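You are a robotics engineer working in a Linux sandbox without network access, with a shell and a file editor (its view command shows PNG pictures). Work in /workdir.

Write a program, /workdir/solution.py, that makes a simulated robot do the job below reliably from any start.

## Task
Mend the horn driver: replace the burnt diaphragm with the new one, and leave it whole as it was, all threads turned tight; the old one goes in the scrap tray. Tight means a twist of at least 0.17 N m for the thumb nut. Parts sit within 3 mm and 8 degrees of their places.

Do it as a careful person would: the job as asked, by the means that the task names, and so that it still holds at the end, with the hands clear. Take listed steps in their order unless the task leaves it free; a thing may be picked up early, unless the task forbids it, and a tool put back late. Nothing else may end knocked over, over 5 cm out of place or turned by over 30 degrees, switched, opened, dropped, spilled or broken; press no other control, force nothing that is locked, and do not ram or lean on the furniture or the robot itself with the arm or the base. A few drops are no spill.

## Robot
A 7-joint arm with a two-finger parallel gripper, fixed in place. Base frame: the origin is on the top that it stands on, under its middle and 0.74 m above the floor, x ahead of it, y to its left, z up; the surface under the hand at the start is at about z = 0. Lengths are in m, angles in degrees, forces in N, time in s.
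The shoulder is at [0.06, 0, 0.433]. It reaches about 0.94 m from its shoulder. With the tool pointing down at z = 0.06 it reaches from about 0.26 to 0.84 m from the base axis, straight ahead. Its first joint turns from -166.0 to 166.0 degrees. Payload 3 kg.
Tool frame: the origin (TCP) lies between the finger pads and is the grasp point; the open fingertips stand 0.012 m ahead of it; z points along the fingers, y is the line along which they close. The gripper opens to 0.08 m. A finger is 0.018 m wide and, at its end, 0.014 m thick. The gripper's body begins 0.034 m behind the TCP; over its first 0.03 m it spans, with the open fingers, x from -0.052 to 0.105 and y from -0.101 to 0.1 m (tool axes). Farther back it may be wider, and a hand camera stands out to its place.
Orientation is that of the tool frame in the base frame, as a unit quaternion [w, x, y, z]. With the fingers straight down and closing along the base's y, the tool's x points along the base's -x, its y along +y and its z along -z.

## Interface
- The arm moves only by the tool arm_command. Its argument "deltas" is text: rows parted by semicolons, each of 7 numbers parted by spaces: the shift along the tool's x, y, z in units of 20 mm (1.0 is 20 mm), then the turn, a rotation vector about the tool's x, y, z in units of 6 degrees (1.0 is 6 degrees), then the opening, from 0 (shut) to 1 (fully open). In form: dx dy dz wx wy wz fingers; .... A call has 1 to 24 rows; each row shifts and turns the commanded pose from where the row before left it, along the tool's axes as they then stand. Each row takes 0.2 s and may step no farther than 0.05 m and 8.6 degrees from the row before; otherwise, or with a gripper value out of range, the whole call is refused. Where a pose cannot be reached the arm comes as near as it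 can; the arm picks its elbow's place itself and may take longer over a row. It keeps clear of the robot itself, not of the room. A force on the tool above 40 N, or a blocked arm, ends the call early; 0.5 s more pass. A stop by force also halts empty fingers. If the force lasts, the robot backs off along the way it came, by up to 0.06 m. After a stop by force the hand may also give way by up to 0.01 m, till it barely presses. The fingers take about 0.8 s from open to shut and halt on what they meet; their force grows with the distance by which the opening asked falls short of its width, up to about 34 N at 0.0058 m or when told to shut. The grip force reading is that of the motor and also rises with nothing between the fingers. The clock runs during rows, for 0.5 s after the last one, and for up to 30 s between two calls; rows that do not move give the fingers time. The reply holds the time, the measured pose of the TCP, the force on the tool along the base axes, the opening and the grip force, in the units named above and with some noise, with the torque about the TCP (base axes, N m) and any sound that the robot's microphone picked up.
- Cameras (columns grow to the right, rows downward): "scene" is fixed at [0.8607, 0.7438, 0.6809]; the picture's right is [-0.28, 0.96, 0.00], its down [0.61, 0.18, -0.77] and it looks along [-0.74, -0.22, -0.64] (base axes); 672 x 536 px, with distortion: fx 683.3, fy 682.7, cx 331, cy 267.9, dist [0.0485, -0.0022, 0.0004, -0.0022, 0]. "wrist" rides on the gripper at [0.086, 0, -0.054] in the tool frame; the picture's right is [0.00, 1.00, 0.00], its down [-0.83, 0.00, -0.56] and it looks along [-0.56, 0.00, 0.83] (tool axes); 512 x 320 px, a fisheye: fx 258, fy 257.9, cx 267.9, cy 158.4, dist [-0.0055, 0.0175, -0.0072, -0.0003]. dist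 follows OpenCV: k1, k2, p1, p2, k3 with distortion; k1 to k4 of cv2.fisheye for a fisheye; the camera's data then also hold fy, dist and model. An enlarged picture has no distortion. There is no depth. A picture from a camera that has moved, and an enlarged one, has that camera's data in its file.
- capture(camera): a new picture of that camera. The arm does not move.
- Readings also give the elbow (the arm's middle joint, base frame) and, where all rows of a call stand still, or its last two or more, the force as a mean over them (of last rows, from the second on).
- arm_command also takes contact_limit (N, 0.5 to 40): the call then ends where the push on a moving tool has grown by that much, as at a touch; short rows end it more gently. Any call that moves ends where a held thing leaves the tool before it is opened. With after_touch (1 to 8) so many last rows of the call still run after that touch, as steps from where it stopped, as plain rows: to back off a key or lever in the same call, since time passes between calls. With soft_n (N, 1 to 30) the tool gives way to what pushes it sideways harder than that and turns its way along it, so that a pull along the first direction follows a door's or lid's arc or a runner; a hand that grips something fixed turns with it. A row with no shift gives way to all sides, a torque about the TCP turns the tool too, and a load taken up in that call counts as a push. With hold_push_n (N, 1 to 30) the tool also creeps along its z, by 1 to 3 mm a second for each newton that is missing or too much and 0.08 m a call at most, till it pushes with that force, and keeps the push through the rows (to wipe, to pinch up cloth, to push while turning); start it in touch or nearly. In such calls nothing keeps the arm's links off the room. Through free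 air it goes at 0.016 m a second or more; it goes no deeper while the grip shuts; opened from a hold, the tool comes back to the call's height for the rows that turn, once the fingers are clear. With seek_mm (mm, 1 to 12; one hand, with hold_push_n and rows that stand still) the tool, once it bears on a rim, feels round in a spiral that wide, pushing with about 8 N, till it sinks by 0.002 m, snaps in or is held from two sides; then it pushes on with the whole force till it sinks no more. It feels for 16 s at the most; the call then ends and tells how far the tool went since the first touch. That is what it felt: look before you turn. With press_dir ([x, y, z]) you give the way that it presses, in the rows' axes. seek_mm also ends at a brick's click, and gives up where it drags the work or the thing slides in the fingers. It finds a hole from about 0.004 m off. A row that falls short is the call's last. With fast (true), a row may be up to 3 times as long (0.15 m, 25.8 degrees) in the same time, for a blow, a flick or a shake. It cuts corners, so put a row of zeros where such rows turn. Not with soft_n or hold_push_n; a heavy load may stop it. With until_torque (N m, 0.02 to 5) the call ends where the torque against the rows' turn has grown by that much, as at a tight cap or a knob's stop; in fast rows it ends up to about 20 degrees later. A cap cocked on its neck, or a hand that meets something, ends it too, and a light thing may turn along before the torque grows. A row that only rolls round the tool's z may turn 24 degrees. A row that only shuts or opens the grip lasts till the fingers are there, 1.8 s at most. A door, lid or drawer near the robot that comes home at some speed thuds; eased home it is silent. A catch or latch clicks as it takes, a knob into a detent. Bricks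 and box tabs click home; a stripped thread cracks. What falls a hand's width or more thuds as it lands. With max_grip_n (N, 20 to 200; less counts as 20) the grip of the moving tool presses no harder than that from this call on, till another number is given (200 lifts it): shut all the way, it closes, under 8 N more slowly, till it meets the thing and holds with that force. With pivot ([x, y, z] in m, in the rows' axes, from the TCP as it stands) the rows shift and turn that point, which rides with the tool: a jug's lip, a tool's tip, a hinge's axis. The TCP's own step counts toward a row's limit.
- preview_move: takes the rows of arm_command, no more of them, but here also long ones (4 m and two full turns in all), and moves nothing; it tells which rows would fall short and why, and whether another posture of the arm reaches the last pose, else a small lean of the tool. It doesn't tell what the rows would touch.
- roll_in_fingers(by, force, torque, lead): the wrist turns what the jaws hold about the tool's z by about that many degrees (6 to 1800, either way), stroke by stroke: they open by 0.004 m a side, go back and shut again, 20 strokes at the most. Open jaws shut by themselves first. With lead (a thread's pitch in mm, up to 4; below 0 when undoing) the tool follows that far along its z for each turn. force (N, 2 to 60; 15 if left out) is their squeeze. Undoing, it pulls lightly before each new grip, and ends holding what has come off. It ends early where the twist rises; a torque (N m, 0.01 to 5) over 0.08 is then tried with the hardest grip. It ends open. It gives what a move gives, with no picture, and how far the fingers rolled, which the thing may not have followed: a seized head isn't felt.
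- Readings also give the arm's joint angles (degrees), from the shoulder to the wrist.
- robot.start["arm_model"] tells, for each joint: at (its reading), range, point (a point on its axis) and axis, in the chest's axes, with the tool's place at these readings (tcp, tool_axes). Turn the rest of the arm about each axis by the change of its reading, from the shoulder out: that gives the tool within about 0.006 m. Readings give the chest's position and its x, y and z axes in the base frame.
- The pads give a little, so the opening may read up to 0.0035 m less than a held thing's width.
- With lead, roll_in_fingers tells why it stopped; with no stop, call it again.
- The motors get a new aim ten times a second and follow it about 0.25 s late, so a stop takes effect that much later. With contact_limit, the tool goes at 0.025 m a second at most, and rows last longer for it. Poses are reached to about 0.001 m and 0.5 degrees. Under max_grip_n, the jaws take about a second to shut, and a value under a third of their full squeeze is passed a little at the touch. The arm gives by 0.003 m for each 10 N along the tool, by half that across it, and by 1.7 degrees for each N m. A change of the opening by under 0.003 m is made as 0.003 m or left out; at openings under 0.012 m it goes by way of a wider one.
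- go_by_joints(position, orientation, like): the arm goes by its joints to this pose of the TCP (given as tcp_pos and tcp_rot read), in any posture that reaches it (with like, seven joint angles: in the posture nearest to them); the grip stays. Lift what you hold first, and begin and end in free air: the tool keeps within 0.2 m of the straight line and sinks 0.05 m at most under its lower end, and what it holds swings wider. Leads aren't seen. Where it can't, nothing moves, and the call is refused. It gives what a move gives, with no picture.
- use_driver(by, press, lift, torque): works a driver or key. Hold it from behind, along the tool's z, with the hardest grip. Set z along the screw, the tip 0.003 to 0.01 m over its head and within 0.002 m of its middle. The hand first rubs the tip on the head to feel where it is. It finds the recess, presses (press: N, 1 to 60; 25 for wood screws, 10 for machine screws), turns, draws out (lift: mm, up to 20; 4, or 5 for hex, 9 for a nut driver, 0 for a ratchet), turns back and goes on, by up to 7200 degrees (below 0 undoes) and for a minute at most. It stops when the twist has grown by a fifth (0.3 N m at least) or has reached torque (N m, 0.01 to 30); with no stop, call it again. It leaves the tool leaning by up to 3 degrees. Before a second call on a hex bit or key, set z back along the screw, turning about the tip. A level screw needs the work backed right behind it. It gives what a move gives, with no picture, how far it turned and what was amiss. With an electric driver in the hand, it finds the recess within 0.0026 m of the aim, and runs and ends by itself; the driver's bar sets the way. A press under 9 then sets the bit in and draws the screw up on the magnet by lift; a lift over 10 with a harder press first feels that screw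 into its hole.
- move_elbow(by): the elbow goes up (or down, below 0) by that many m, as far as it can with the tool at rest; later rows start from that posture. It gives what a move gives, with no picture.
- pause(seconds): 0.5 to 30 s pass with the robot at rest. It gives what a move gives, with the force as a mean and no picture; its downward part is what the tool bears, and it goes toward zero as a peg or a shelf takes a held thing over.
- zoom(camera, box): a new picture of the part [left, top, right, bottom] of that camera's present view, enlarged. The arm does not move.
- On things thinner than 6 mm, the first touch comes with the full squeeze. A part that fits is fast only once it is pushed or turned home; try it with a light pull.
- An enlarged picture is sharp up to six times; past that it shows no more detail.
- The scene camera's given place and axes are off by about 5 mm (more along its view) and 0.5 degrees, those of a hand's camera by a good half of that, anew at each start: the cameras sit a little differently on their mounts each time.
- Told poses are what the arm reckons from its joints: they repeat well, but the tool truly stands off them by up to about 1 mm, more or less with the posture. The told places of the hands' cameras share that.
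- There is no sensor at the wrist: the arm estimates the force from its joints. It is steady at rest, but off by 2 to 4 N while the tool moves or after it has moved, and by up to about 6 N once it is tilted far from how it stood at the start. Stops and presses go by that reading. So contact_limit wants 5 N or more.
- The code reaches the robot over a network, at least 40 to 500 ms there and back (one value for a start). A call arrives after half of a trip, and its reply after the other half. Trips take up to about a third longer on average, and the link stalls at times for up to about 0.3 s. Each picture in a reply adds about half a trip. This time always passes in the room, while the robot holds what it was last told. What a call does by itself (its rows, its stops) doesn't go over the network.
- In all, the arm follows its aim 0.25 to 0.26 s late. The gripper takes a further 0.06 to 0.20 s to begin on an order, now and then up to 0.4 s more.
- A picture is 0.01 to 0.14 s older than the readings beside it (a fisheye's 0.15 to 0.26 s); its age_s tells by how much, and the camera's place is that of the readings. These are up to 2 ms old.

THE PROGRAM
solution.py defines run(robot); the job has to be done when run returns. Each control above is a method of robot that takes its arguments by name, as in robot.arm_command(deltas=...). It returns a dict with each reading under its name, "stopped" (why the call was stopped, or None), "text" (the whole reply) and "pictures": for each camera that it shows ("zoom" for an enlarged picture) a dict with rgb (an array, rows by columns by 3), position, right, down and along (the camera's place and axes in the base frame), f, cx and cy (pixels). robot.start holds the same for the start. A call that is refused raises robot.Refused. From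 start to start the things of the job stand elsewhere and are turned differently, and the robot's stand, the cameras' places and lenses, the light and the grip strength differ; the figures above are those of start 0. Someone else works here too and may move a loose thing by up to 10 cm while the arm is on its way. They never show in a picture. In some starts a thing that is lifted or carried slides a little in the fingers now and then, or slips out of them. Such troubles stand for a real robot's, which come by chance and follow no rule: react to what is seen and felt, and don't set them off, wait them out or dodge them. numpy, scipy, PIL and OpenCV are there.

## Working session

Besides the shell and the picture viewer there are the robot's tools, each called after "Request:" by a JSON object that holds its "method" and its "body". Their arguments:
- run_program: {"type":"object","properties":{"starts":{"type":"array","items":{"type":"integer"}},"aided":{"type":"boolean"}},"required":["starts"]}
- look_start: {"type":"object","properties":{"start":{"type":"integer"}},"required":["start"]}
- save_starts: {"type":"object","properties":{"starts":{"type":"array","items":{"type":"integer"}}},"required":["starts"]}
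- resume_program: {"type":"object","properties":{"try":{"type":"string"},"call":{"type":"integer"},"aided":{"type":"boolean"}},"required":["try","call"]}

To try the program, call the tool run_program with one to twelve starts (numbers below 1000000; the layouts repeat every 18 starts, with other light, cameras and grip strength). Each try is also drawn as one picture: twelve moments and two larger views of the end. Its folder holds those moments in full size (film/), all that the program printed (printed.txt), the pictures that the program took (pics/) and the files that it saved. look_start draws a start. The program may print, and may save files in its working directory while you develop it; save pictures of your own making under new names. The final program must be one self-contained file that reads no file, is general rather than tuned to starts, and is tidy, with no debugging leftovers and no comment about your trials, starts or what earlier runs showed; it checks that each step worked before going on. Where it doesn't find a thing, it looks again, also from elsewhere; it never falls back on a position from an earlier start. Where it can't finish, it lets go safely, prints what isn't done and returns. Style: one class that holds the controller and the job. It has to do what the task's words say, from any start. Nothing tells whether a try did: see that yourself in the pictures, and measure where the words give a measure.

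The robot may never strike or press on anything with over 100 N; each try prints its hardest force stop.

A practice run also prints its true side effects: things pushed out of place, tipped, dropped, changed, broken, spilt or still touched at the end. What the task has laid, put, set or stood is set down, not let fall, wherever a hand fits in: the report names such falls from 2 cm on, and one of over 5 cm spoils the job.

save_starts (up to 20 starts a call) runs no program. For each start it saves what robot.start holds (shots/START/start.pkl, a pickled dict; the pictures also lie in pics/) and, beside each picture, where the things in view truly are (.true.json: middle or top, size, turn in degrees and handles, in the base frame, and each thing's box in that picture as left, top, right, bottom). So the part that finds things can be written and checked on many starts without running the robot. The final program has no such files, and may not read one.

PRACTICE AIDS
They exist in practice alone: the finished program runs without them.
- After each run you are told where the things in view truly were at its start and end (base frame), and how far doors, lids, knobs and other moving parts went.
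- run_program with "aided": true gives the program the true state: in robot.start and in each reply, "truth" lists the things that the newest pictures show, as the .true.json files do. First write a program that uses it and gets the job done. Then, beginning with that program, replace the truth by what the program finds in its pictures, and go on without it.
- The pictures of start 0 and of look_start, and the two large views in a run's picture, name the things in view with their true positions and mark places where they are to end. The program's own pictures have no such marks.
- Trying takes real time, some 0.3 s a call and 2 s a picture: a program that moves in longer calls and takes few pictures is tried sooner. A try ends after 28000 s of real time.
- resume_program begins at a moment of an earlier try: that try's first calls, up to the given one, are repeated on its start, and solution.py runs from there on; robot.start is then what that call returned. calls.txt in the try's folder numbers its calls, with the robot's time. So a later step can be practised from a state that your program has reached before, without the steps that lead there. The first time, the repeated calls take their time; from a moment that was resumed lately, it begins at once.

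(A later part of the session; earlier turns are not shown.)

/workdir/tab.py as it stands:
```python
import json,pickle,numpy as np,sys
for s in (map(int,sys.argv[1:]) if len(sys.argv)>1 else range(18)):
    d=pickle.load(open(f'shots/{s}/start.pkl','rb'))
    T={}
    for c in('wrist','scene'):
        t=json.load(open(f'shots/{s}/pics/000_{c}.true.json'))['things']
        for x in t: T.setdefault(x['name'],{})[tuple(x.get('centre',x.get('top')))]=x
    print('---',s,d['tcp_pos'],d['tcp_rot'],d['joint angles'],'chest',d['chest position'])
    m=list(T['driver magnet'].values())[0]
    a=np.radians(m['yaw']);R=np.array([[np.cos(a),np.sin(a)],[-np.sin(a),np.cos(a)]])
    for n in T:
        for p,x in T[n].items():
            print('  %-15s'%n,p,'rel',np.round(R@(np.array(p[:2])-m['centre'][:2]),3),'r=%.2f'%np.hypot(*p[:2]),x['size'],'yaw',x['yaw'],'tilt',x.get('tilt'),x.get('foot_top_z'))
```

```bash
cd /workdir && sed -i "s/m=list(T\['driver magnet'\].values())\[0\]/m=list(T.get('driver magnet',T.get('driver cover')).values())[0]/" tab.py && python3 tab.py | grep -E "^---|new dia|cover|scrap  |leaflet|cork" | sed -E 's/\[0\.[0-9]+, 0\.[0-9]+(, 0\.[0-9]+)?\] yaw/yaw/; s/ +/ /g' | cut -c1-120 | sed 's/ chest.*//'
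```

```text
--- 0 [0.0212, 0.4982, 0.2605] [0.0, 0.0, 1.0, 0.001] [111.8, 8.1, -17.0, 137.4, 4.2, 34.9, 91.5]
 new diaphragm (0.026, 0.519, 0.017) rel [-0.115 0.069] r=0.52 yaw -152.0 tilt 31 [-0.005, 0.038]
 driver cover (0.155, 0.552, 0.063) rel [-0.001 0.001] r=0.57 yaw 45.0 tilt 0 [0.052, 0.074]
 scrap (0.354, 0.778, 0.004) rel [0.3 0.02] r=0.85 yaw 41.0 tilt None None
 cork rest (0.032, 0.47, 0.009) rel [-0.146 0.03 ] r=0.47 yaw 44.0 tilt 0 [0.0, 0.018]
 driver leaflet (0.013, 0.764, 0.133) rel [0.049 0.251] r=0.76 yaw 50.0 tilt 0 [0.0, 0.265]
--- 1 [0.3661, 0.4175, 0.3649] [0.0, 0.0, 1.0, 0.0] [53.6, -0.5, 0.2, 129.6, 0.0, 51.0, 53.8]
 new diaphragm (0.228, 0.715, 0.007) rel [-0.115 -0.052] r=0.75 yaw -153.0 tilt 0 [0.0, 0.014]
 driver cover (0.28, 0.6, 0.063) rel [0. 0.] r=0.66 yaw -90.0 tilt 0 [0.052, 0.074]
 scrap (0.3, 0.3, 0.004) rel [0.3 0.02] r=0.42 yaw -94.0 tilt None None
 driver leaflet (0.551, 0.644, 0.133) rel [-0.044 0.271] r=0.85 yaw -105.0 tilt 0 [0.0, 0.265]
--- 2 [0.4223, -0.2505, 0.2803] [0.0, 0.0, 1.0, 0.0] [-34.6, -3.4, -0.1, 148.1, 0.0, 35.3, -34.6]
 new diaphragm (0.044, -0.591, 0.007) rel [-0.091 0.126] r=0.59 yaw 165.0 tilt 0 [0.0, 0.014]
 driver cover (0.17, -0.5, 0.063) rel [0. 0.] r=0.53 yaw 90.0 tilt 0 [0.052, 0.074]
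 scrap (0.15, -0.2, 0.004) rel [0.3 0.02] r=0.25 yaw 86.0 tilt None None
--- 3 [0.4214, -0.2876, 0.3186] [0.0, 0.0, 1.0, 0.001] [-38.1, -4.9, -0.4, 142.8, 0.0, 42.2, -38.5]
 new diaphragm (0.067, -0.777, 0.011) rel [-0.277 0.053] r=0.78 yaw 39.0 tilt 15 [-0.005, 0.027]
 driver cover (0.12, -0.5, 0.063) rel [0. 0.] r=0.51 yaw 90.0 tilt 0 [0.052, 0.074]
 scrap (0.1, -0.2, 0.004) rel [0.3 0.02] r=0.22 yaw 86.0 tilt None None
--- 4 [0.242, -0.4306, 0.3282] [0.0, 0.0, 1.0, 0.0] [-67.1, -5.1, 0.0, 141.3, 0.0, 43.8, -67.1]
 new diaphragm (0.321, -0.637, 0.007) rel [-0.237 -0.101] r=0.71 yaw -81.0 tilt 0 [0.0, 0.014]
 driver cover (0.22, -0.4, 0.063) rel [0. 0.] r=0.46 yaw 90.0 tilt 0 [0.052, 0.074]
 scrap (0.2, -0.1, 0.004) rel [0.3 0.02] r=0.22 yaw 86.0 tilt None None
 cork rest (0.286, -0.562, 0.009) rel [-0.162 -0.066] r=0.63 yaw 72.0 tilt 0 [0.0, 0.018]
 driver leaflet (-0.088, -0.45, 0.133) rel [-0.05 0.308] r=0.46 yaw 95.0 tilt 0 [0.0, 0.265]
--- 5 [0.1278, 0.3736, 0.3282] [0.0, 0.0, 1.0, 0.0] [78.4, -20.2, 1.4, 156.9, 0.7, 43.3, 79.2]
 new diaphragm (0.421, 0.581, 0.007) rel [0.019 0.141] r=0.72 yaw -163.0 tilt 0 [0.0, 0.014]
 driver cover (0.281, 0.6, 0.063) rel [0. 0.001] r=0.66 yaw -90.0 tilt 0 [0.052, 0.074]
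 scrap (0.3, 0.3, 0.004) rel [0.3 0.02] r=0.42 yaw -94.0 tilt None None
--- 6 [0.4789, 0.2536, 0.3615] [0.001, 0.0, 1.0, 0.0] [28.5, -4.8, 2.7, 135.2, 0.3, 49.5, 31.0]
 new diaphragm (0.794, 0.262, 0.007) rel [-0.144 -0.092] r=0.84 yaw -69.0 tilt 0 [0.0, 0.014]
 driver cover (0.65, 0.169, 0.063) rel [-0. 0.001] r=0.67 yaw 180.0 tilt 0 [0.052, 0.074]
 scrap (0.35, 0.15, 0.004) rel [0.3 0.02] r=0.38 yaw 176.0 tilt None None
--- 7 [-0.0245, 0.499, 0.3092] [0.0, 0.0, 1.0, 0.0] [103.3, 2.9, -3.7, 134.8, 0.3, 42.3, 99.4]
 new diaphragm (0.239, 0.752, 0.007) rel [-0.252 -0.041] r=0.79 yaw -69.0 tilt 0 [0.0, 0.014]
 driver cover (0.28, 0.5, 0.063) rel [0. 0.] r=0.57 yaw -90.0 tilt 0 [0.052, 0.074]
 scrap (0.3, 0.2, 0.004) rel [0.3 0.02] r=0.36 yaw -94.0 tilt None None
 cork rest (0.208, 0.669, 0.009) rel [-0.169 -0.072] r=0.70 yaw -49.0 tilt 0 [0.0, 0.018]
--- 8 [0.4549, 0.3258, 0.3333] [-0.001, 0.0, 1.0, -0.001] [38.6, 1.4, 1.0, 132.5, 0.0, 46.3, 39.6]
 new diaphragm (0.552, 0.465, 0.007) rel [-0.069 0.132] r=0.72 yaw 39.0 tilt 0 [0.0, 0.014]
 driver cover (0.41, 0.509, 0.063) rel [0. 0.] r=0.65 yaw -135.0 tilt 0 [0.052, 0.074]
 scrap (0.212, 0.283, 0.004) rel [0.3 0.02] r=0.35 yaw -139.0 tilt None None
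 driver leaflet (0.657, 0.331, 0.133) rel [-0.049 0.301] r=0.74 yaw -141.0 tilt 0 [0.0, 0.265]
--- 9 [0.2488, 0.4836, 0.2961] [0.0, 0.001, 1.0, -0.001] [68.0, 6.3, 0.7, 132.5, -0.2, 41.2, 68.9]
 new diaphragm (0.396, 0.216, 0.013) rel [-0.117 0.042] r=0.45 yaw -78.0 tilt 22 [-0.006, 0.032]
 driver cover (0.509, 0.269, 0.063) rel [0. 0.] r=0.58 yaw 45.0 tilt 0 [0.052, 0.074]
 scrap (0.707, 0.495, 0.004) rel [0.3 0.02] r=0.86 yaw 41.0 tilt None None
 driver leaflet (0.294, 0.481, 0.133) rel [-0.002 0.302] r=0.56 yaw 41.0 tilt 0 [0.0, 0.265]
 cork rest (0.328, 0.201, 0.009) rel [-0.176 0.08 ] r=0.38 yaw 51.0 tilt 0 [0.0, 0.018]
--- 10 [0.4846, 0.0188, 0.2864] [-0.001, -0.001, 1.0, -0.001] [0.4, -6.6, 2.2, 150.8, 0.4, 35.9, 2.2]
 new diaphragm (0.789, 0.062, 0.013) rel [-0.239 0.058] r=0.79 yaw 176.0 tilt 22 [-0.006, 0.033]
 driver cover (0.55, 0.119, 0.063) rel [-0. 0.001] r=0.56 yaw 180.0 tilt 0 [0.052, 0.074]
 scrap (0.25, 0.1, 0.004) rel [0.3 0.02] r=0.27 yaw 176.0 tilt None None
 driver leaflet (0.434, -0.144, 0.133) rel [0.116 0.264] r=0.46 yaw -170.0 tilt 0 [0.0, 0.265]
 cork rest (0.745, 0.023, 0.009) rel [-0.195 0.097] r=0.75 yaw -157.0 tilt 0 [0.0, 0.018]
--- 11 [0.3852, 0.3769, 0.3593] [0.0, 0.0, 1.0, 0.0] [47.7, -3.2, 1.5, 133.8, 0.1, 49.5, 49.1]
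 new diaphragm (0.175, 0.749, 0.007) rel [-0.249 -0.105] r=0.77 yaw -156.0 tilt 0 [0.0, 0.014]
 driver cover (0.281, 0.5, 0.063) rel [0. 0.001] r=0.57 yaw -90.0 tilt 0 [0.052, 0.074]
 scrap (0.3, 0.2, 0.004) rel [0.3 0.02] r=0.36 yaw -94.0 tilt None None
 driver leaflet (0.555, 0.517, 0.133) rel [-0.017 0.275] r=0.76 yaw -99.0 tilt 0 [0.0, 0.265]
--- 12 [0.0342, 0.5516, 0.286] [0.0, 0.0, 1.0, 0.0] [113.2, 13.0, -20.7, 126.0, 6.8, 42.0, 87.9]
 new diaphragm (0.105, 0.757, 0.013) rel [-0.157 -0.175] r=0.76 yaw 5.0 tilt 22 [-0.006, 0.033]
 driver cover (0.281, 0.6, 0.063) rel [0. 0.001] r=0.66 yaw -90.0 tilt 0 [0.052, 0.074]
 scrap (0.3, 0.3, 0.004) rel [0.3 0.02] r=0.42 yaw -94.0 tilt None None
 cork rest (0.14, 0.804, 0.009) rel [-0.204 -0.14 ] r=0.82 yaw -55.0 tilt 0 [0.0, 0.018]
--- 13 [0.5002, 0.1264, 0.3088] [0.0, 0.0, 1.0, 0.0] [13.8, -4.4, 2.3, 144.0, 0.3, 40.4, 15.9]
 new diaphragm (0.825, 0.157, 0.011) rel [-0.175 0.013] r=0.84 yaw 131.0 tilt 16 [-0.006, 0.028]
 driver cover (0.65, 0.169, 0.063) rel [-0. 0.001] r=0.67 yaw 180.0 tilt 0 [0.052, 0.074]
 scrap (0.35, 0.15, 0.004) rel [0.3 0.02] r=0.38 yaw 176.0 tilt None None
 driver leaflet (0.582, -0.105, 0.133) rel [0.068 0.275] r=0.59 yaw 172.0 tilt 0 [0.0, 0.265]
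 cork rest (0.787, 0.1, 0.009) rel [-0.137 0.07 ] r=0.79 yaw 178.0 tilt 0 [0.0, 0.018]
--- 14 [0.2097, 0.3975, 0.3118] [0.0, -0.001, 1.0, 0.0] [68.4, -10.1, 1.0, 149.8, 0.3, 40.3, 69.1]
 new diaphragm (0.609, 0.414, 0.007) rel [-0.074 0.107] r=0.74 yaw 26.0 tilt 0 [0.0, 0.014]
 driver cover (0.481, 0.438, 0.063) rel [0. 0.] r=0.65 yaw -135.0 tilt 0 [0.052, 0.074]
 scrap (0.283, 0.212, 0.004) rel [0.3 0.02] r=0.35 yaw -139.0 tilt None None
--- 15 [0.3195, 0.3648, 0.2871] [0.0, 0.001, 1.0, 0.0] [52.1, -3.2, 2.4, 146.6, 0.2, 36.7, 54.4]
 new diaphragm (0.603, 0.432, 0.007) rel [-0.082 -0.109] r=0.74 yaw -149.0 tilt 0 [0.0, 0.014]
 driver cover (0.623, 0.297, 0.063) rel [-0.001 0.001] r=0.69 yaw -135.0 tilt 0 [0.052, 0.074]
 scrap (0.424, 0.071, 0.004) rel [0.3 0.02] r=0.43 yaw -139.0 tilt None None
--- 16 [0.5165, 0.2152, 0.3362] [0.0, 0.0, 1.0, -0.001] [24.6, 0.0, 0.7, 133.7, -0.1, 46.3, 25.3]
 new diaphragm (0.783, 0.179, 0.007) rel [-0.133 -0.009] r=0.80 yaw 59.0 tilt 0 [0.0, 0.014]
 driver cover (0.65, 0.169, 0.063) rel [-0. 0.001] r=0.67 yaw 180.0 tilt 0 [0.052, 0.074]
 scrap (0.35, 0.15, 0.004) rel [0.3 0.02] r=0.38 yaw 176.0 tilt None None
 driver leaflet (0.535, -0.097, 0.133) rel [0.115 0.267] r=0.54 yaw -179.0 tilt 0 [0.0, 0.265]
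--- 17 [0.4432, -0.1972, 0.3638] [0.0, 0.001, 1.0, 0.002] [11.8, -18.9, -38.8, 145.3, -15.0, 50.8, -15.7]
 new diaphragm (0.668, -0.19, 0.007) rel [-0.207 -0.118] r=0.69 yaw -52.0 tilt 0 [0.0, 0.014]
 driver cover (0.438, -0.128, 0.063) rel [-0.001 0.001] r=0.46 yaw 135.0 tilt 0 [0.052, 0.074]
 scrap (0.212, 0.071, 0.004) rel [0.3 0.02] r=0.22 yaw 131.0 tilt None None
 driver leaflet (0.274, -0.346, 0.133) rel [-0.039 0.271] r=0.44 yaw 118.0 tilt 0 [0.0, 0.265]
 cork rest (0.616, -0.145, 0.009) rel [-0.139 -0.113] r=0.63 yaw 141.0 tilt 0 [0.0, 0.018]
```

```bash
cd /workdir && cat > solution.py <<'E'
import numpy as np
def run(robot):
    print([m for m in dir(robot) if not m.startswith('_')])
    for box in ([0,80,330,420],[0,200,130,330],[110,150,220,260],[190,110,290,210],[50,300,160,400],[130,240,240,340],[220,200,310,290],[280,280,390,390],[290,395,350,455],[190,435,290,530]):
        r=robot.zoom(camera='scene',box=box)
        print(r['text'])
        print({k:(v if k!='rgb' else v.shape) for k,v in r['pictures']['zoom'].items()})
E
```

```text
(no output)
```

Request:
{"method": "run_program", "body": {"starts": [1], "aided": true}}

```text
start 1: the program ran to its end; ended at 1 s after 10 calls; force stops 0; side effects: none; picture: runs/002_start1/film.png
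truly, at the start (base frame, m): new diaphragm middle [0.228, 0.715, 0.007], turned -153.0 degrees; driver cover middle [0.28, 0.6, 0.063], turned -90.0 degrees; thumb nut middle [0.326, 0.6, 0.073], turned -90.0 degrees; thumb nut middle [0.257, 0.64, 0.073], turned -90.0 degrees; thumb nut middle [0.257, 0.56, 0.073], turned -90.0 degrees; scrap top [0.3, 0.3, 0.004], turned -94.0 degrees; scrap tray middle [0.3, 0.3, 0.014], turned -94.0 degrees; driver magnet middle [0.28, 0.6, 0.033], turned -90.0 degrees; driver leaflet middle [0.551, 0.644, 0.133], turned -105.0 degrees
truly, at the end (base frame, m): new diaphragm middle [0.228, 0.715, 0.007], turned -153.0 degrees; driver cover middle [0.28, 0.6, 0.063], turned -90.0 degrees; thumb nut middle [0.326, 0.6, 0.073], turned -90.0 degrees; thumb nut middle [0.257, 0.64, 0.073], turned -90.0 degrees; thumb nut middle [0.257, 0.56, 0.073], turned -90.0 degrees; scrap top [0.3, 0.3, 0.004], turned -94.0 degrees; scrap tray middle [0.3, 0.3, 0.014], turned -94.0 degrees; driver magnet middle [0.28, 0.6, 0.033], turned -90.0 degrees; driver leaflet middle [0.551, 0.644, 0.133], turned -105.0 degrees
 280.8, 'age_s': 0.024, 'rgb': (538, 672, 3)}
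4.90 times; it has an f, cx and cy of its own
{'position': array([-0.0259,  1.0755,  0.7864]), 'right': array([-0.8394, -0.5435,  0.    ]), 'down': array([-0.3943,  0.609 , -0.6882]), 'along': array([ 0.374 , -0.5777, -0.7255]), 'f': 3205.9, 'cx': 1143.9, 'cy': 576.0, 'age_s': 0.023, 'rgb': (538, 672, 3)}
5.39 times; it has an f, cx and cy of its own
{'position': array([-0.0259,  1.0755,  0.7864]), 'right': array([-0.8394, -0.5435,  0.    ]), 'down': array([-0.3943,  0.609 , -0.6882]), 'along': array([ 0.374 , -0.5777, -0.7255]), 'f': 3525.8, 'cx': 824.0, 'cy': 848.8, 'age_s': 0.043, 'rgb': (538, 672, 3)}
5.40 times; it has an f, cx and cy of its own
{'position': array([-0.0259,  1.0755,  0.7864]), 'right': array([-0.8394, -0.5435,  0.    ]), 'down': array([-0.3943,  0.609 , -0.6882]), 'along': array([ 0.374 , -0.5777, -0.7255]), 'f': 3531.5, 'cx': 1543.2, 'cy': -171.3, 'age_s': 0.04, 'rgb': (538, 672, 3)}
5.38 times; it has an f, cx and cy of its own
{'position': array([-0.0259,  1.0755,  0.7864]), 'right': array([-0.8394, -0.5435,  0.    ]), 'down': array([-0.3943,  0.609 , -0.6882]), 'along': array([ 0.374 , -0.5777, -0.7255]), 'f': 3520.1, 'cx': 1116.9, 'cy': 150.1, 'age_s': 0.026, 'rgb': (538, 672, 3)}
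5.97 times; it has an f, cx and cy of its own
{'position': array([-0.0259,  1.0755,  0.7864]), 'right': array([-0.8394, -0.5435,  0.    ]), 'down': array([-0.3943,  0.609 , -0.6882]), 'along': array([ 0.374 , -0.5777, -0.7255]), 'f': 3909.4, 'cx': 729.2, 'cy': 405.5, 'age_s': 0.022, 'rgb': (538, 672, 3)}
4.90 times; it has an f, cx and cy of its own
{'position': array([-0.0259,  1.0755,  0.7864]), 'right': array([-0.8394, -0.5435,  0.    ]), 'down': array([-0.3943,  0.609 , -0.6882]), 'along': array([ 0.374 , -0.5777, -0.7255]), 'f': 3203.6, 'cx': 316.3, 'cy': -59.5, 'age_s': 0.029, 'rgb': (538, 672, 3)}
9.03 times; it has an f, cx and cy of its own
{'position': array([-0.0259,  1.0755,  0.7864]), 'right': array([-0.8394, -0.5435,  0.    ]), 'down': array([-0.3943,  0.609 , -0.6882]), 'along': array([ 0.374 , -0.5777, -0.7255]), 'f': 5906.6, 'cx': 434.5, 'cy': -1145.5, 'age_s': 0.039, 'rgb': (538, 672, 3)}
5.72 times; it has an f, cx and cy of its own
{'position': array([-0.0259,  1.0755,  0.7864]), 'right': array([-0.8394, -0.5435,  0.    ]), 'down': array([-0.3943,  0.609 , -0.6882]), 'along': array([ 0.374 , -0.5777, -0.7255]), 'f': 3744.4, 'cx': 852.0, 'cy': -950.7, 'age_s': 0.025, 'rgb': (538, 672, 3)}
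```

```bash
cd /workdir && ls -R runs/002_start1 && head -c 1200 runs/002_start1/printed.txt; cat runs/002_start1/calls.txt | head -3; cat > mont.py <<'E'
import sys
from PIL import Image
def mont(files,out,cols,w=None):
    ims=[Image.open(f).convert('RGB') if isinstance(f,str) else Image.fromarray(f) for f in files]
    if w: ims=[i.resize((w,int(i.height*w/i.width)),Image.LANCZOS) for i in ims]
    W=max(i.width for i in ims);H=max(i.height for i in ims)
    rows=(len(ims)+cols-1)//cols
    m=Image.new('RGB',(W*cols,H*rows))
    for k,i in enumerate(ims): m.paste(i,((k%cols)*W,(k//cols)*H))
    m.save(out)
if __name__=='__main__':
    mont(sys.argv[4:],sys.argv[1],int(sys.argv[2]),int(sys.argv[3]) or None)
E
python3 mont.py v/a.png 3 0 $(ls runs/002_start1/pics/*zoom*.png | tail -9)
```

```text
runs/002_start1:
calls.txt
film
film.png
pics
printed.txt
solution.py

runs/002_start1/film:
00_0s.png
01_0s.png
02_0s.png
03_0s.png
04_0s.png
05_0s.png
06_1s.png
07_1s.png
08_1s.png
09_1s.png
10_1s.png
11_1s.png

runs/002_start1/pics:
000_scene.json
000_scene.png
000_wrist.json
000_wrist.png
001_zoom.json
001_zoom.png
002_zoom.json
002_zoom.png
003_zoom.json
003_zoom.png
004_zoom.json
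004_zoom.png
005_zoom.json
005_zoom.png
006_zoom.json
006_zoom.png
007_zoom.json
007_zoom.png
008_zoom.json
008_zoom.png
009_zoom.json
009_zoom.png
010_zoom.json
010_zoom.png
['Refused', 'start']
1.59 times; it has an f, cx and cy of its own
{'position': array([-0.0259,  1.0755,  0.7864]), 'right': array([-0.8394, -0.5435,  0.    ]), 'down': array([-0.3943,  0.609 , -0.6882]), 'along': array([ 0.374 , -0.5777, -0.7255]), 'f': 1037.3, 'cx': 538.6, 'cy': 296.9, 'age_s': 0.051, 'rgb': (538, 672, 3)}
4.16 times; it has an f, cx and cy of its own
{'position': array([-0.0259,  1.0755,  0.7864]), 'right': array([-0.8394, -0.5435,  0.    ]), 'down': array([-0.3943,  0.609 , -0.6882]), 'along': array([ 0.374 , -0.5777, -0.7255]), 'f': 2720.4, 'cx': 1412.9, 'cy': 280.8, 'age_s': 0.024, 'rgb': (538, 672, 3)}
4.90 times; it has an f, cx and cy of its own
{'position': array([-0.0259,  1.0755,  0.7864]), 'right': array([-0.8394, -0.5435,  0.    ]), 'down': array([-0.3943,  0.609 , -0.6882]), 'along': array([ 0.374 , -0.5777, -0.7255]), 'f': 3205.9, 'cx': 1143.9, 'cy': 576.0, 'age_s': 0.023, 'rgb': (538, 672, 3)}
5.39 times; it has an f, cx and cy of its own
{'position': array([-0.0259,  1.0755,  0.7864]), 'right': array([-0.8394, -0.5435,  0.    ]), 'down': array([-0.3943,  0.609 , -0.6882]), 'along': array([ 0.374 , -0.5777, -0.7255]), 'f': 3525.8, 'cx': 824.0, 'cy'1 0.1 s zoom
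2 0.3 s zoom
3 0.4 s zoom
```

View /workdir/v/a.png

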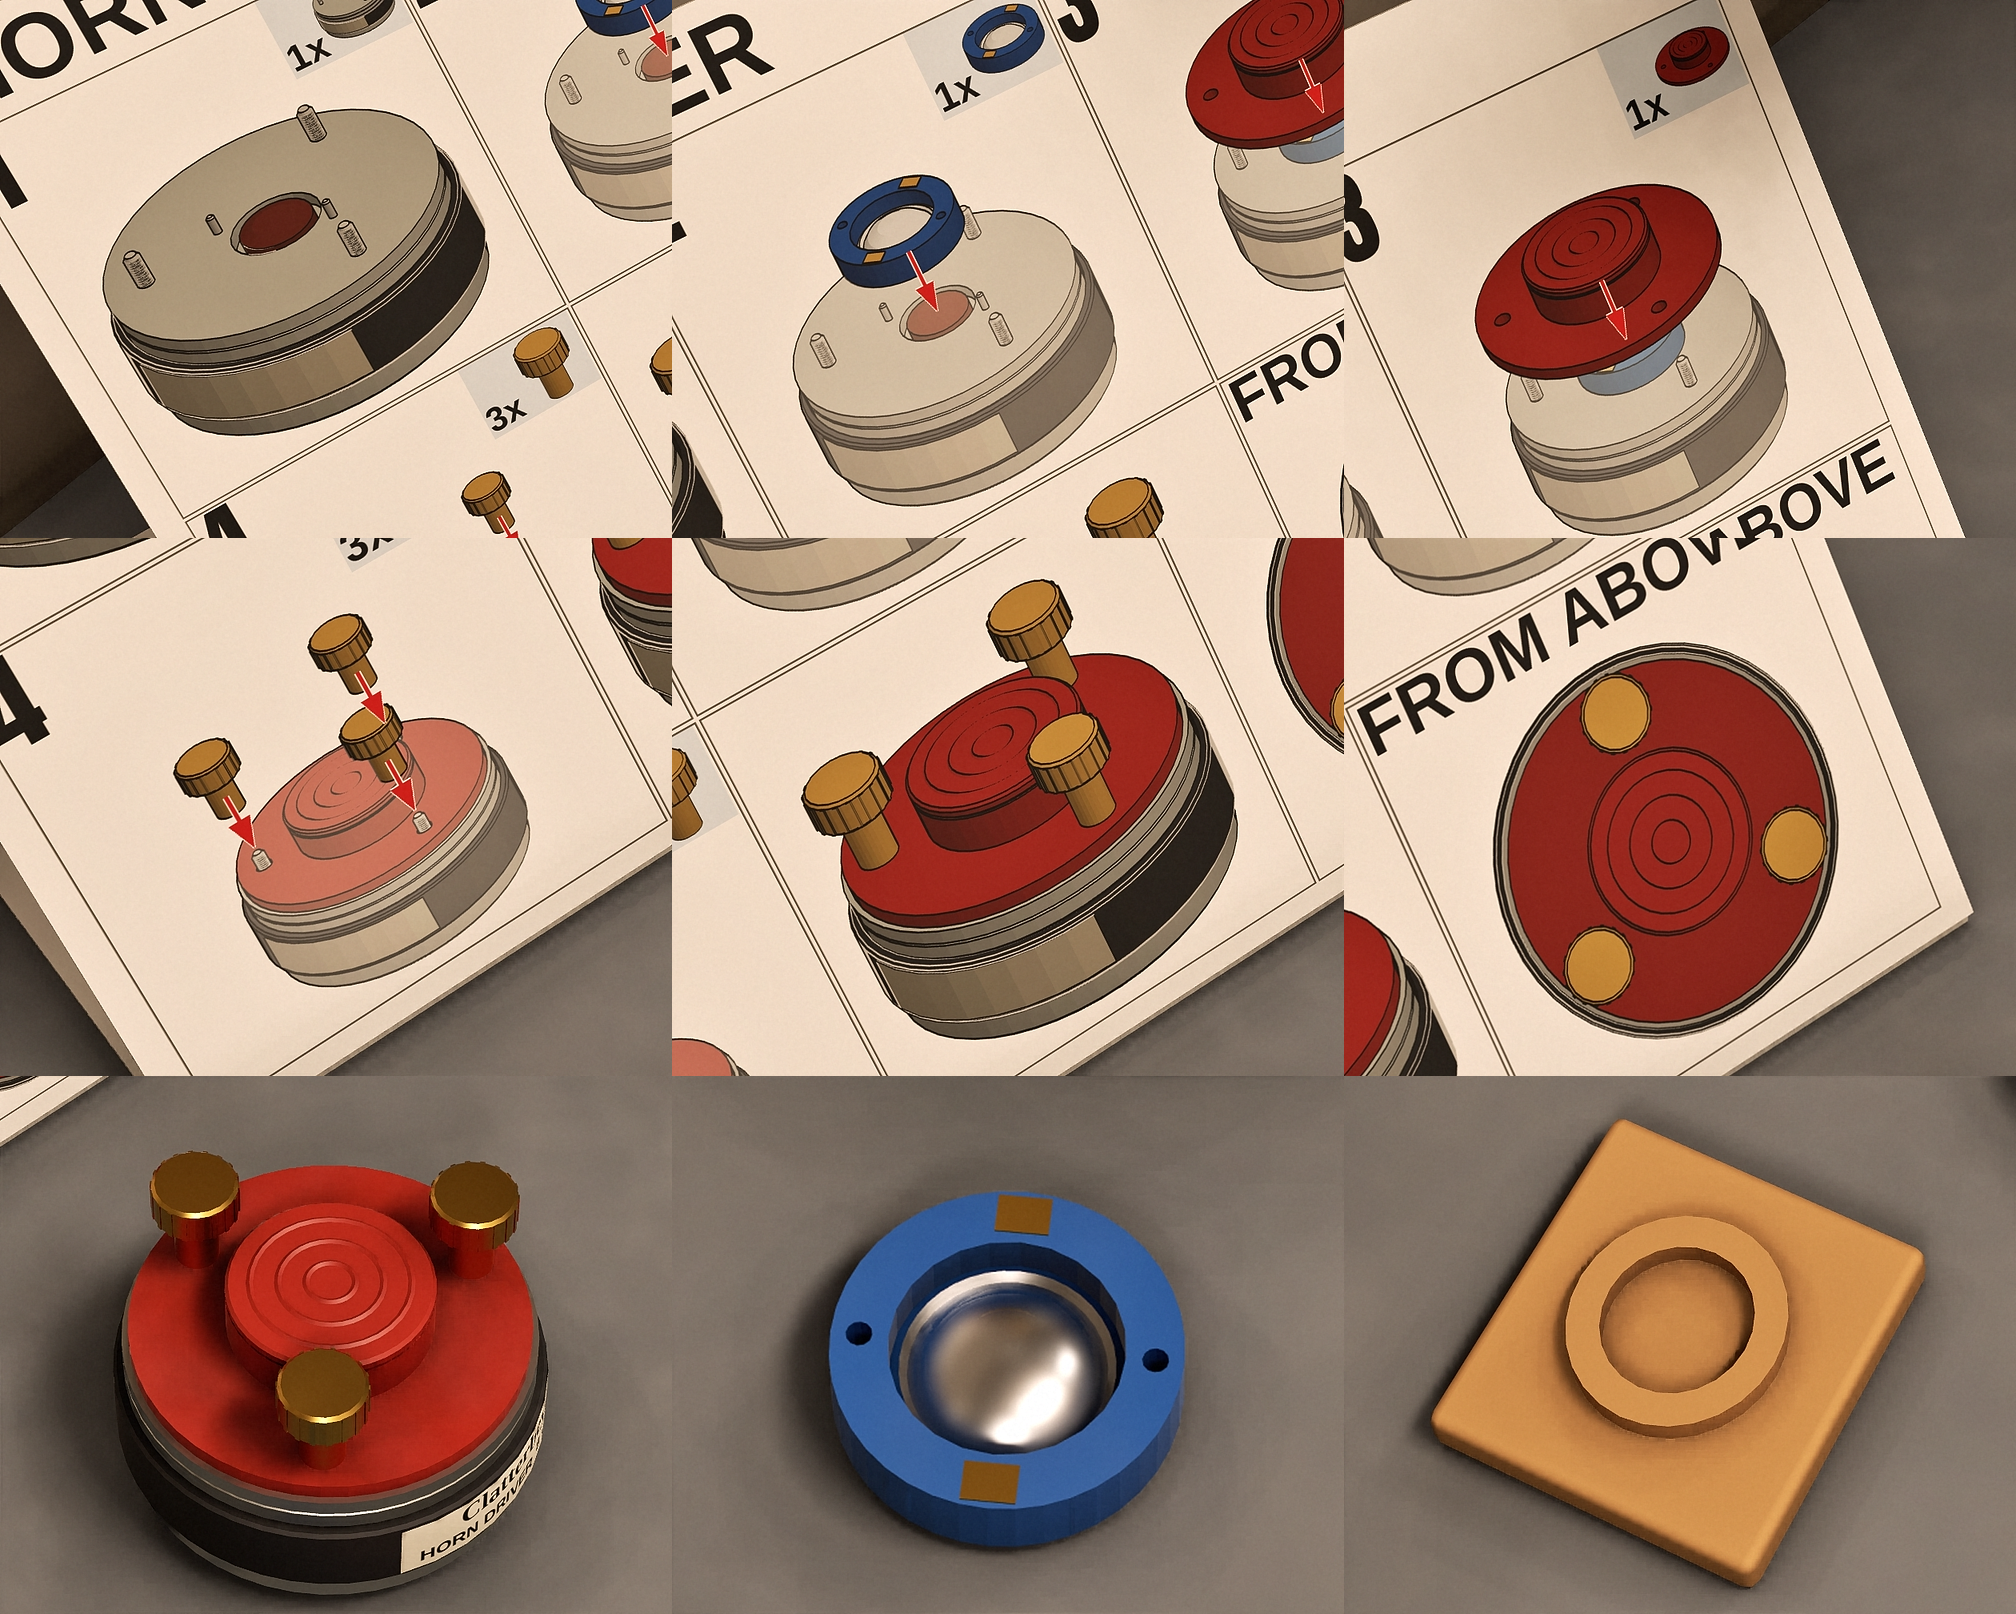

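```bash
cd /workdir && cat > lib0.py <<'E'
import numpy as np, cv2, os, time, pickle
from scipy.spatial.transform import Rotation as Rot
def quat2R(q): return Rot.from_quat([q[1],q[2],q[3],q[0]]).as_matrix()
def down(yaw):
    return Rot.from_euler('z',yaw,degrees=True).as_matrix()@np.diag([-1.,1,-1])
class B:
    def __init__(s,robot):
        s.r=robot; s.take(robot.start); s.g=s.last['opening']/0.08
    def take(s,r):
        s.last=r; s.p=np.array(r['tcp_pos']); s.R=quat2R(r['tcp_rot']); return r
    def show(s,tag=''):
        r=s.last
        print(tag,'|',r['text'].replace('\n',' ; ').split('; elbow')[0], '| extra:',[l for l in r['text'].split('\n')[7:] if not l.startswith(('elbow','chest','joint'))],'| stopped',r['stopped'],list(r.get('pictures',{})))
    def truth(s,name):
        return [t for t in s.last.get('truth',[]) if t['name']==name]
    def go(s,p=None,R=None,g=None,step=0.04,still=0,**kw):
        p=s.p if p is None else np.array(p,float); R=s.R if R is None else R
        if g is not None: s.g=g
        w=Rot.from_matrix(s.R.T@R).as_rotvec()
        n=int(max(1,np.ceil(np.linalg.norm(p-s.p)/step),np.ceil(np.degrees(np.linalg.norm(w))/8)))
        rows=[];Rk=s.R.copy();d=(p-s.p)/n
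        for k in range(n):
            rows.append([*(Rk.T@d/0.02),*(np.degrees(w/n)/6),s.g]); Rk=Rk@Rot.from_rotvec(w/n).as_matrix()
        rows+=[[0]*6+[s.g]]*still
        for k in range(0,len(rows),24):
            s.take(s.r.arm_command(deltas=';'.join(' '.join('%.5f'%v for v in r) for r in rows[k:k+24]),**kw))
            if s.last['stopped']: break
        return s.last
    def zoomat(s,cam,P,half,pic=None):
        if cam=='wrist':
            c=s.p+s.R@[0.086,0,-0.054]; ax=np.array([[0,1,0],[-.828,0,-.561],[-.561,0,.828]])@s.R.T
            v=ax@(np.array(P)-c); th=np.arctan2(np.hypot(v[0],v[1]),v[2]); u=258*th*v[:2]/np.hypot(v[0],v[1])+[262,159]
            h=258*half/np.linalg.norm(v); W,H=512,320
        else:
            pic=s.scene; v=np.array([pic['right'],pic['down'],pic['along']])@(np.array(P)-pic['position']); u=pic['f']*v[:2]/v[2]+[pic['cx'],pic['cy']]; h=pic['f']*half/v[2]; W,H=672,536
        box=[max(0,u[0]-h),max(0,u[1]-h),min(W,u[0]+h),min(H,u[1]+h)]
        r=s.r.zoom(camera=cam,box=[int(b) for b in box]); return r
E
cat lib0.py > solution.py; cat >> solution.py <<'E'
def run(robot):
    print(os.getcwd(), os.listdir('.'))
    b=B(robot); b.scene=robot.start['pictures']['scene']
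    T=robot.start['truth']; print(T)
    t0=time.time()
    b.go([0.22,-0.38,0.2],down(-70)); b.show('above'); print(time.time()-t0)
    b.go(); b.show('zero')
    b.go([0.22,-0.38,0.2],down(-70)); b.show('again')
    r=robot.capture(camera='wrist'); print(r.keys(), r['text'])
    r=b.zoomat('wrist',[0.22,-0.4,0.07],0.07); print(r.keys(),r['text'],{k:(v if k!='rgb' else v.shape) for k,v in r['pictures']['zoom'].items()})
    b.go([0.243,-0.36,0.12],down(-90)); b.show('nut')
    r=b.zoomat('wrist',[0.243,-0.36,0.08],0.03)
    b.go([0.243,-0.36,0.0845],down(-90),g=0.5,step=0.02); b.show('nut')
    r=b.zoomat('wrist',[0.243,-0.36,0.08],0.03)
    t0=time.time()
    b.take(robot.roll_in_fingers(by=-720,lead=-1.0,force=30)); b.show('roll'); print(time.time()-t0)
    r=b.zoomat('wrist',[0.243,-0.36,0.08],0.03); print(r.get('truth'))
    print(robot.preview_move(deltas='0 0 -5 0 0 0 1; 30 0 0 0 0 0 1'))
E
```

```text
(no output)
```

Request:
{"method": "run_program", "body": {"starts": [4], "aided": true}}

```text
start 4: the program ran to its end; ended at 72 s after 12 calls; force stops 0; side effects: none; picture: runs/003_start4/film.png
truly, at the start (base frame, m): new diaphragm middle [0.321, -0.637, 0.007], turned -81.0 degrees; driver cover middle [0.22, -0.4, 0.063], turned 90.0 degrees; thumb nut middle [0.174, -0.4, 0.073], turned 90.0 degrees; thumb nut middle [0.243, -0.44, 0.073], turned 90.0 degrees; thumb nut middle [0.243, -0.36, 0.073], turned 90.0 degrees; scrap top [0.2, -0.1, 0.004], turned 86.0 degrees; driver magnet middle [0.22, -0.4, 0.033], turned 90.0 degrees; cork rest middle [0.286, -0.562, 0.009], turned 72.0 degrees; driver leaflet middle [-0.088, -0.45, 0.133], turned 95.0 degrees
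truly, at the end (base frame, m): new diaphragm middle [0.321, -0.637, 0.007], turned -81.0 degrees; driver cover middle [0.22, -0.4, 0.063], turned 90.0 degrees; thumb nut middle [0.174, -0.4, 0.073], turned 90.0 degrees; thumb nut middle [0.243, -0.44, 0.073], turned 90.0 degrees; thumb nut middle [0.243, -0.36, 0.075], turned 90.0 degrees; scrap top [0.2, -0.1, 0.004], turned 86.0 degrees; driver magnet middle [0.22, -0.4, 0.033], turned 90.0 degrees; cork rest middle [0.286, -0.562, 0.009], turned 72.0 degrees; scrap tray middle [0.2, -0.1, 0.014], turned 86.0 degrees; driver leaflet middle [-0.088, -0.45, 0.133], turned 95.0 degrees
, 'foot_top_z': [0.057, 0.088]}, {'name': 'thumb nut', 'centre': [0.243, -0.36, 0.075], 'size': [0.025, 0.025, 0.031], 'yaw': 90.0, 'tilt': 0, 'foot_top_z': [0.059, 0.09]}, {'name': 'scrap', 'top': [0.2, -0.1, 0.004], 'size': [0.122, 0.102], 'yaw': 86.0}, {'name': 'driver magnet', 'centre': [0.22, -0.4, 0.033], 'size': [0.126, 0.126, 0.065], 'yaw': 90.0, 'tilt': 0, 'foot_top_z': [0.0, 0.065]}, {'name': 'cork rest', 'centre': [0.286, -0.562, 0.009], 'size': [0.08, 0.08, 0.018], 'yaw': 72.0, 'tilt': 0, 'foot_top_z': [0.0, 0.018]}, {'name': 'scrap tray', 'centre': [0.2, -0.1, 0.014], 'size': [0.13, 0.11, 0.028], 'yaw': 86.0, 'tilt': 0, 'foot_top_z': [0.0, 0.028]}, {'name': 'driver leaflet', 'centre': [-0.088, -0.45, 0.133], 'size': [0.42, 0.193, 0.265], 'yaw': 95.0, 'tilt': 0, 'foot_top_z': [0.0, 0.265]}]
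{'stopped': None, 'text': 'would fall short: row 2 (row 2: the arm is stretched; short by 0.177 m and 0.0 degrees; no clear posture reaches the last pose from here)', 'would fall short': 'row 2 (row 2: the arm is stretched; short by 0.177 m and 0.0 degrees; no clear posture reaches the last pose from here)', 'truth': [{'name': 'new diaphragm', 'centre': [0.321, -0.637, 0.007], 'size': [0.052, 0.051, 0.014], 'yaw': -81.0, 'tilt': 0, 'foot_top_z': [0.0, 0.014]}, {'name': 'driver cover', 'centre': [0.22, -0.4, 0.063], 'size': [0.116, 0.115, 0.022], 'yaw': 90.0, 'tilt': 0, 'foot_top_z': [0.052, 0.074]}, {'name': 'thumb nut', 'centre': [0.174, -0.4, 0.073], 'size': [0.025, 0.025, 0.031], 'yaw': 90.0, 'tilt': 0, 'foot_top_z': [0.057, 0.088]}, {'name': 'thumb nut', 'centre': [0.243, -0.44, 0.073], 'size': [0.025, 0.025, 0.031], 'yaw': 90.0, 'tilt': 0, 'foot_top_z': [0.057, 0.088]}, {'name': 'thumb nut', 'centre': [0.243, -0.36, 0.075], 'size': [0.025, 0.025, 0.031], 'yaw': 90.0, 'tilt': 0, 'foot_top_z': [0.059, 0.09]}, {'name': 'scrap', 'top': [0.2, -0.1, 0.004], 'size': [0.122, 0.102], 'yaw': 86.0}, {'name': 'driver magnet', 'centre': [0.22, -0.4, 0.033], 'size': [0.126, 0.126, 0.065], 'yaw': 90.0, 'tilt': 0, 'foot_top_z': [0.0, 0.065]}, {'name': 'cork rest', 'centre': [0.286, -0.562, 0.009], 'size': [0.08, 0.08, 0.018], 'yaw': 72.0, 'tilt': 0, 'foot_top_z': [0.0, 0.018]}, {'name': 'scrap tray', 'centre': [0.2, -0.1, 0.014], 'size': [0.13, 0.11, 0.028], 'yaw': 86.0, 'tilt': 0, 'foot_top_z': [0.0, 0.028]}, {'name': 'driver leaflet', 'centre': [-0.088, -0.45, 0.133], 'size': [0.42, 0.193, 0.265], 'yaw': 95.0, 'tilt': 0, 'foot_top_z': [0.0, 0.265]}], 'pictures': {}}
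```

```bash
cd /workdir && cut -c1-700 runs/003_start4/printed.txt | grep -v "^\[{'name" | head -20; cat runs/003_start4/calls.txt; ls runs/003_start4/pics | grep png; python3 mont.py v/a.png 3 0 $(ls runs/003_start4/pics/*zoom*.png)
```

```text
/workdir/runs/003_start4 ['.link', 'solution.py', 'printed.txt', 'pics']
above | time_s: 2.6 ; tcp_pos: [0.2197, -0.3798, 0.2001] ; tcp_rot: [0.002, 0.573, 0.819, 0.002] ; force: [0.9, -0.4, 0.3] ; wrist_torque: [0.01, -0.04, 0.17] ; opening: 0.08 ; grip_force: 0.1 ; joint angles: [-65.8, 5.8, -1.3, 154.0, 1.2, 20.1, 1.7]  | extra: [] | stopped None []
1.2280049324035645
zero | time_s: 3.8 ; tcp_pos: [0.2196, -0.3798, 0.2002] ; tcp_rot: [-0.001, 0.574, 0.819, 0.0] ; force: [0.9, 0.0, -0.9] ; mean force: [0.89, 0.0, -0.96] ; wrist_torque: [0.0, -0.08, 0.18] ; opening: 0.08 ; grip_force: 0.0 ; joint angles: [-65.6, 5.8, -1.5, 154.0, 0.5, 20.3, 2.4]  | extra: ['grip_force: 0.0'] | stopped None []
again | time_s: 5.1 ; tcp_pos: [0.2207, -0.3799, 0.2002] ; tcp_rot: [-0.001, 0.574, 0.819, 0.0] ; force: [0.6, -0.1, -0.8] ; wrist_torque: [0.07, -0.09, 0.21] ; opening: 0.08 ; grip_force: 0.0 ; joint angles: [-65.5, 5.9, -1.5, 153.9, 0.5, 20.4, 2.6]  | extra: [] | stopped None []
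dict_keys(['stopped', 'text', 'taken', 'truth', 'pictures']) taken
dict_keys(['stopped', 'text', '2.70 times; it has an f, cx and cy of its own', 'truth', 'pictures']) 2.70 times; it has an f, cx and cy of its own {'position': array([ 0.1909, -0.2992,  0.256 ]), 'right': array([9.397e-01, 3.420e-01, 7.000e-04]), 'down': array([ 0.2828, -0.7783,  0.5605]), 'along': array([ 0.1922, -0.5266, -0.8281]), 'f': 696.6, 'cx': 305.5, 'cy': 320.0, 'age_s': 0.211, 'rgb': (512, 512, 3)}
nut | time_s: 7.9 ; tcp_pos: [0.2433, -0.3605, 0.1198] ; tcp_rot: [0.002, 0.708, 0.706, 0.0] ; force: [0.8, 1.3, -0.5] ; wrist_torque: [0.13, -0.03, 0.26] ; opening: 0.08 ; grip_force: 0.0 ; joint angles: [-59.8, 21.0, -1.8, 152.5, 6.8, 6.3, 22.0]  | extra: [] | stopped None []
nut | time_s: 9.9 ; tcp_pos: [0.2427, -0.3604, 0.085] ; tcp_rot: [0.002, 0.707, 0.708, 0.001] ; force: [2.5, 1.7, -1.6] ; wrist_torque: [-0.16, 0.26, 0.38] ; opening: 0.04 ; grip_force: 0.1 ; joint angles: [-61.3, 28.1, -0.2, 150.1, 7.5, 1.6, 20.9]  | extra: [] | stopped None []
roll | time_s: 70.4 ; tcp_pos: [0.2431, -0.36, 0.0879] ; tcp_rot: [0.002, -0.705, 0.709, 0.002] ; force: [-0.4, 1.3, -1.6] ; mean force: [-0.35, 1.27, -1.64] ; wrist_torque: [-0.05, -0.05, 0.14] ; opening: 0.0382 ; grip_force: 0.1 ; joint angles: [-85.4, 29.4, 12.3, 146.4, -48.8, 7.8, -115.6]  | extra: ['grip_force: 0.1', 'fingers rolled: -720.0', 'strokes: 6'] | stopped None []
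72.94743919372559
{'stopped': None, 'text': 'would fall short: row 2 (row 2: the arm is stretched; short by 0.177 m and 0.0 degrees; no clear posture reaches the last pose from here)', 'would fall short': 'row 2 (row 2: the arm is stretched; short by 0.177 m and 0.0 degrees; no clear posture reaches the last pose from here)', 'truth': [{'name': 'new diaphragm', 'centre': [0.321, -0.637, 0.007], 'size': [0.052, 0.051, 0.014], 'yaw': -81.0, 'tilt': 0, 'foot_top_z': [0.0, 0.014]}, {'name': 'driver cover', 'centre': [0.22, -0.4, 0.063], 'size': [0.116, 0.115, 0.022], 'yaw': 90.0, 'tilt': 0, 'foot_top_z': [0.052, 0.074]}, {'name': 'thumb nut', 'centre': [0.174, -0.4, 0.073], 'size': [0.025, 0.025, 0.031], 'yaw': 9
1 2.6 s arm_command
2 3.8 s arm_command
3 5.1 s arm_command
4 5.5 s capture
5 6.1 s zoom
6 7.9 s arm_command
7 8.3 s zoom
8 9.9 s arm_command
9 10.3 s zoom
10 70.4 s roll_in_fingers
11 70.8 s zoom
12 71.4 s preview_move
000_scene.png
000_wrist.png
005_wrist.png
006_zoom.png
008_zoom.png
010_zoom.png
014_zoom.png
```

View /workdir/v/a.png

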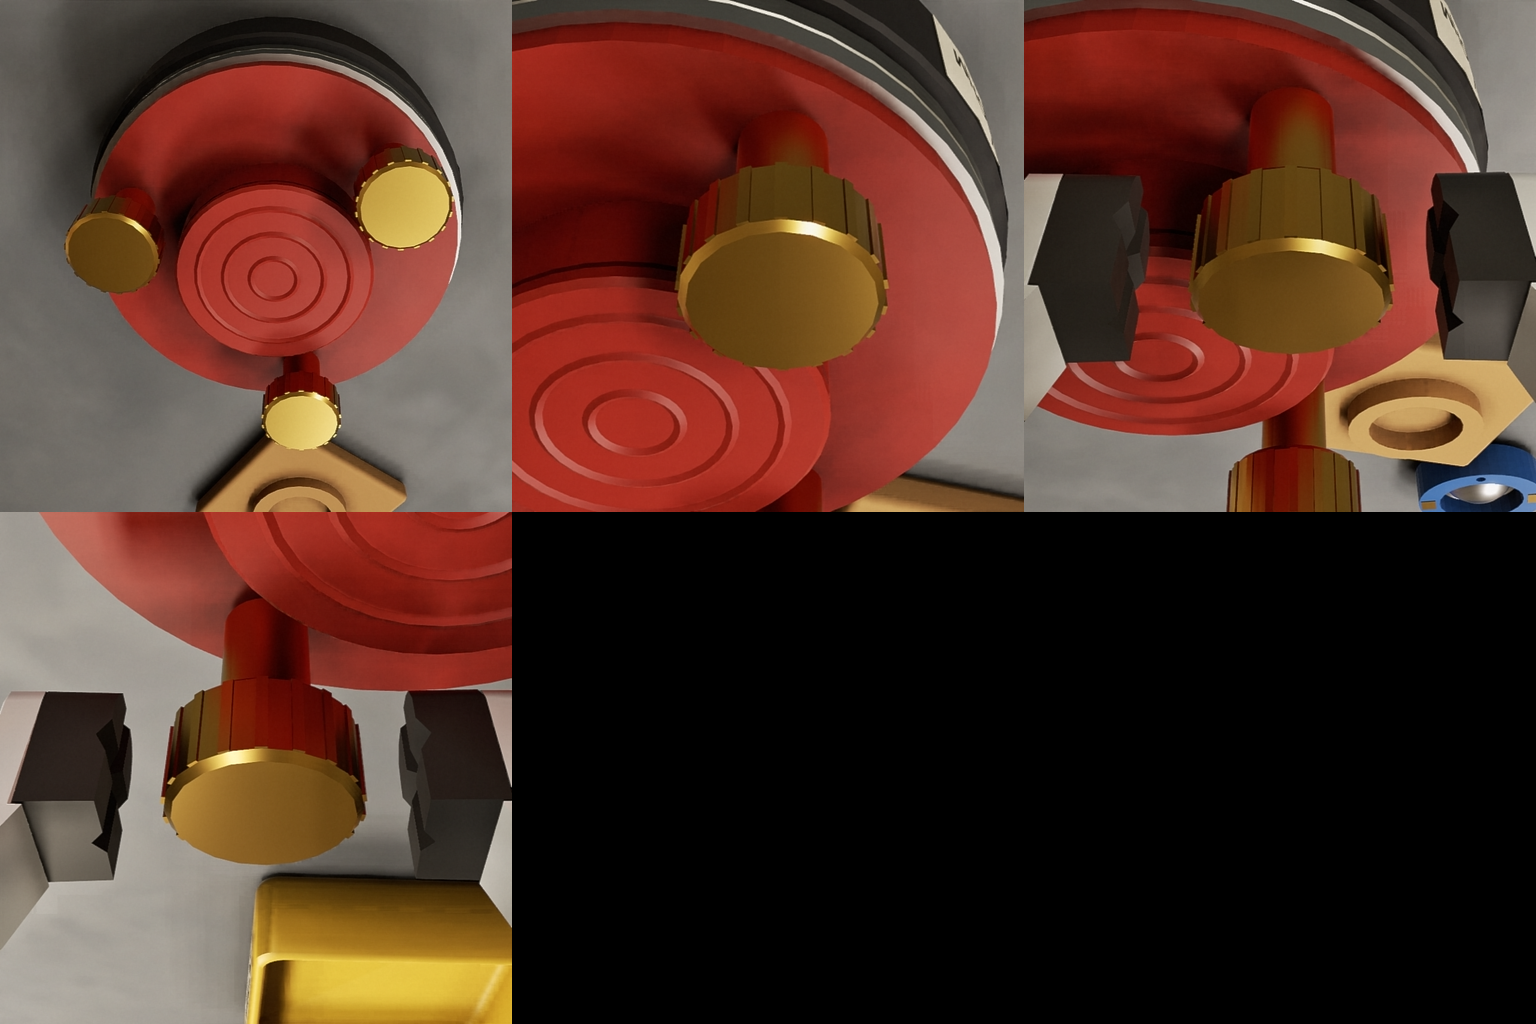

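```bash
cd /workdir && python3 - <<'E'
s=open('lib0.py').read()
s=s.replace("""        print(tag,'|',r['text'].replace('\\n',' ; ').split('; elbow')[0], '| extra:',[l for l in r['text'].split('\\n')[7:] if not l.startswith(('elbow','chest','joint'))],'| stopped',r['stopped'],list(r.get('pictures',{})))""",
"""        L=[l for l in r['text'].split('\\n') if not l.startswith(('elbow','chest'))]
        print(tag,'|',' '.join(L).replace('wrist_torque','T').replace('tcp_','').replace('joint angles','q').replace(', ',','),'| stop',r['stopped'])
    def tr(s,name):
        print('  ',name,[(t['centre'],t['yaw'],t['tilt']) for t in s.r.capture(camera='scene')['truth'] if t['name']==name])""")
open('lib0.py','w').write(s)
E
cat lib0.py > solution.py; cat >> solution.py <<'E'
def run(robot):
    b=B(robot)
    t0=time.time()
    b.take(robot.roll_in_fingers(by=-1800,lead=-1.0,force=30)); b.show('roll'); print(time.time()-t0)
    r=b.zoomat('wrist',b.p-[0,0,0.01],0.03); b.tr('thumb nut')
E
```

```text
(no output)
```

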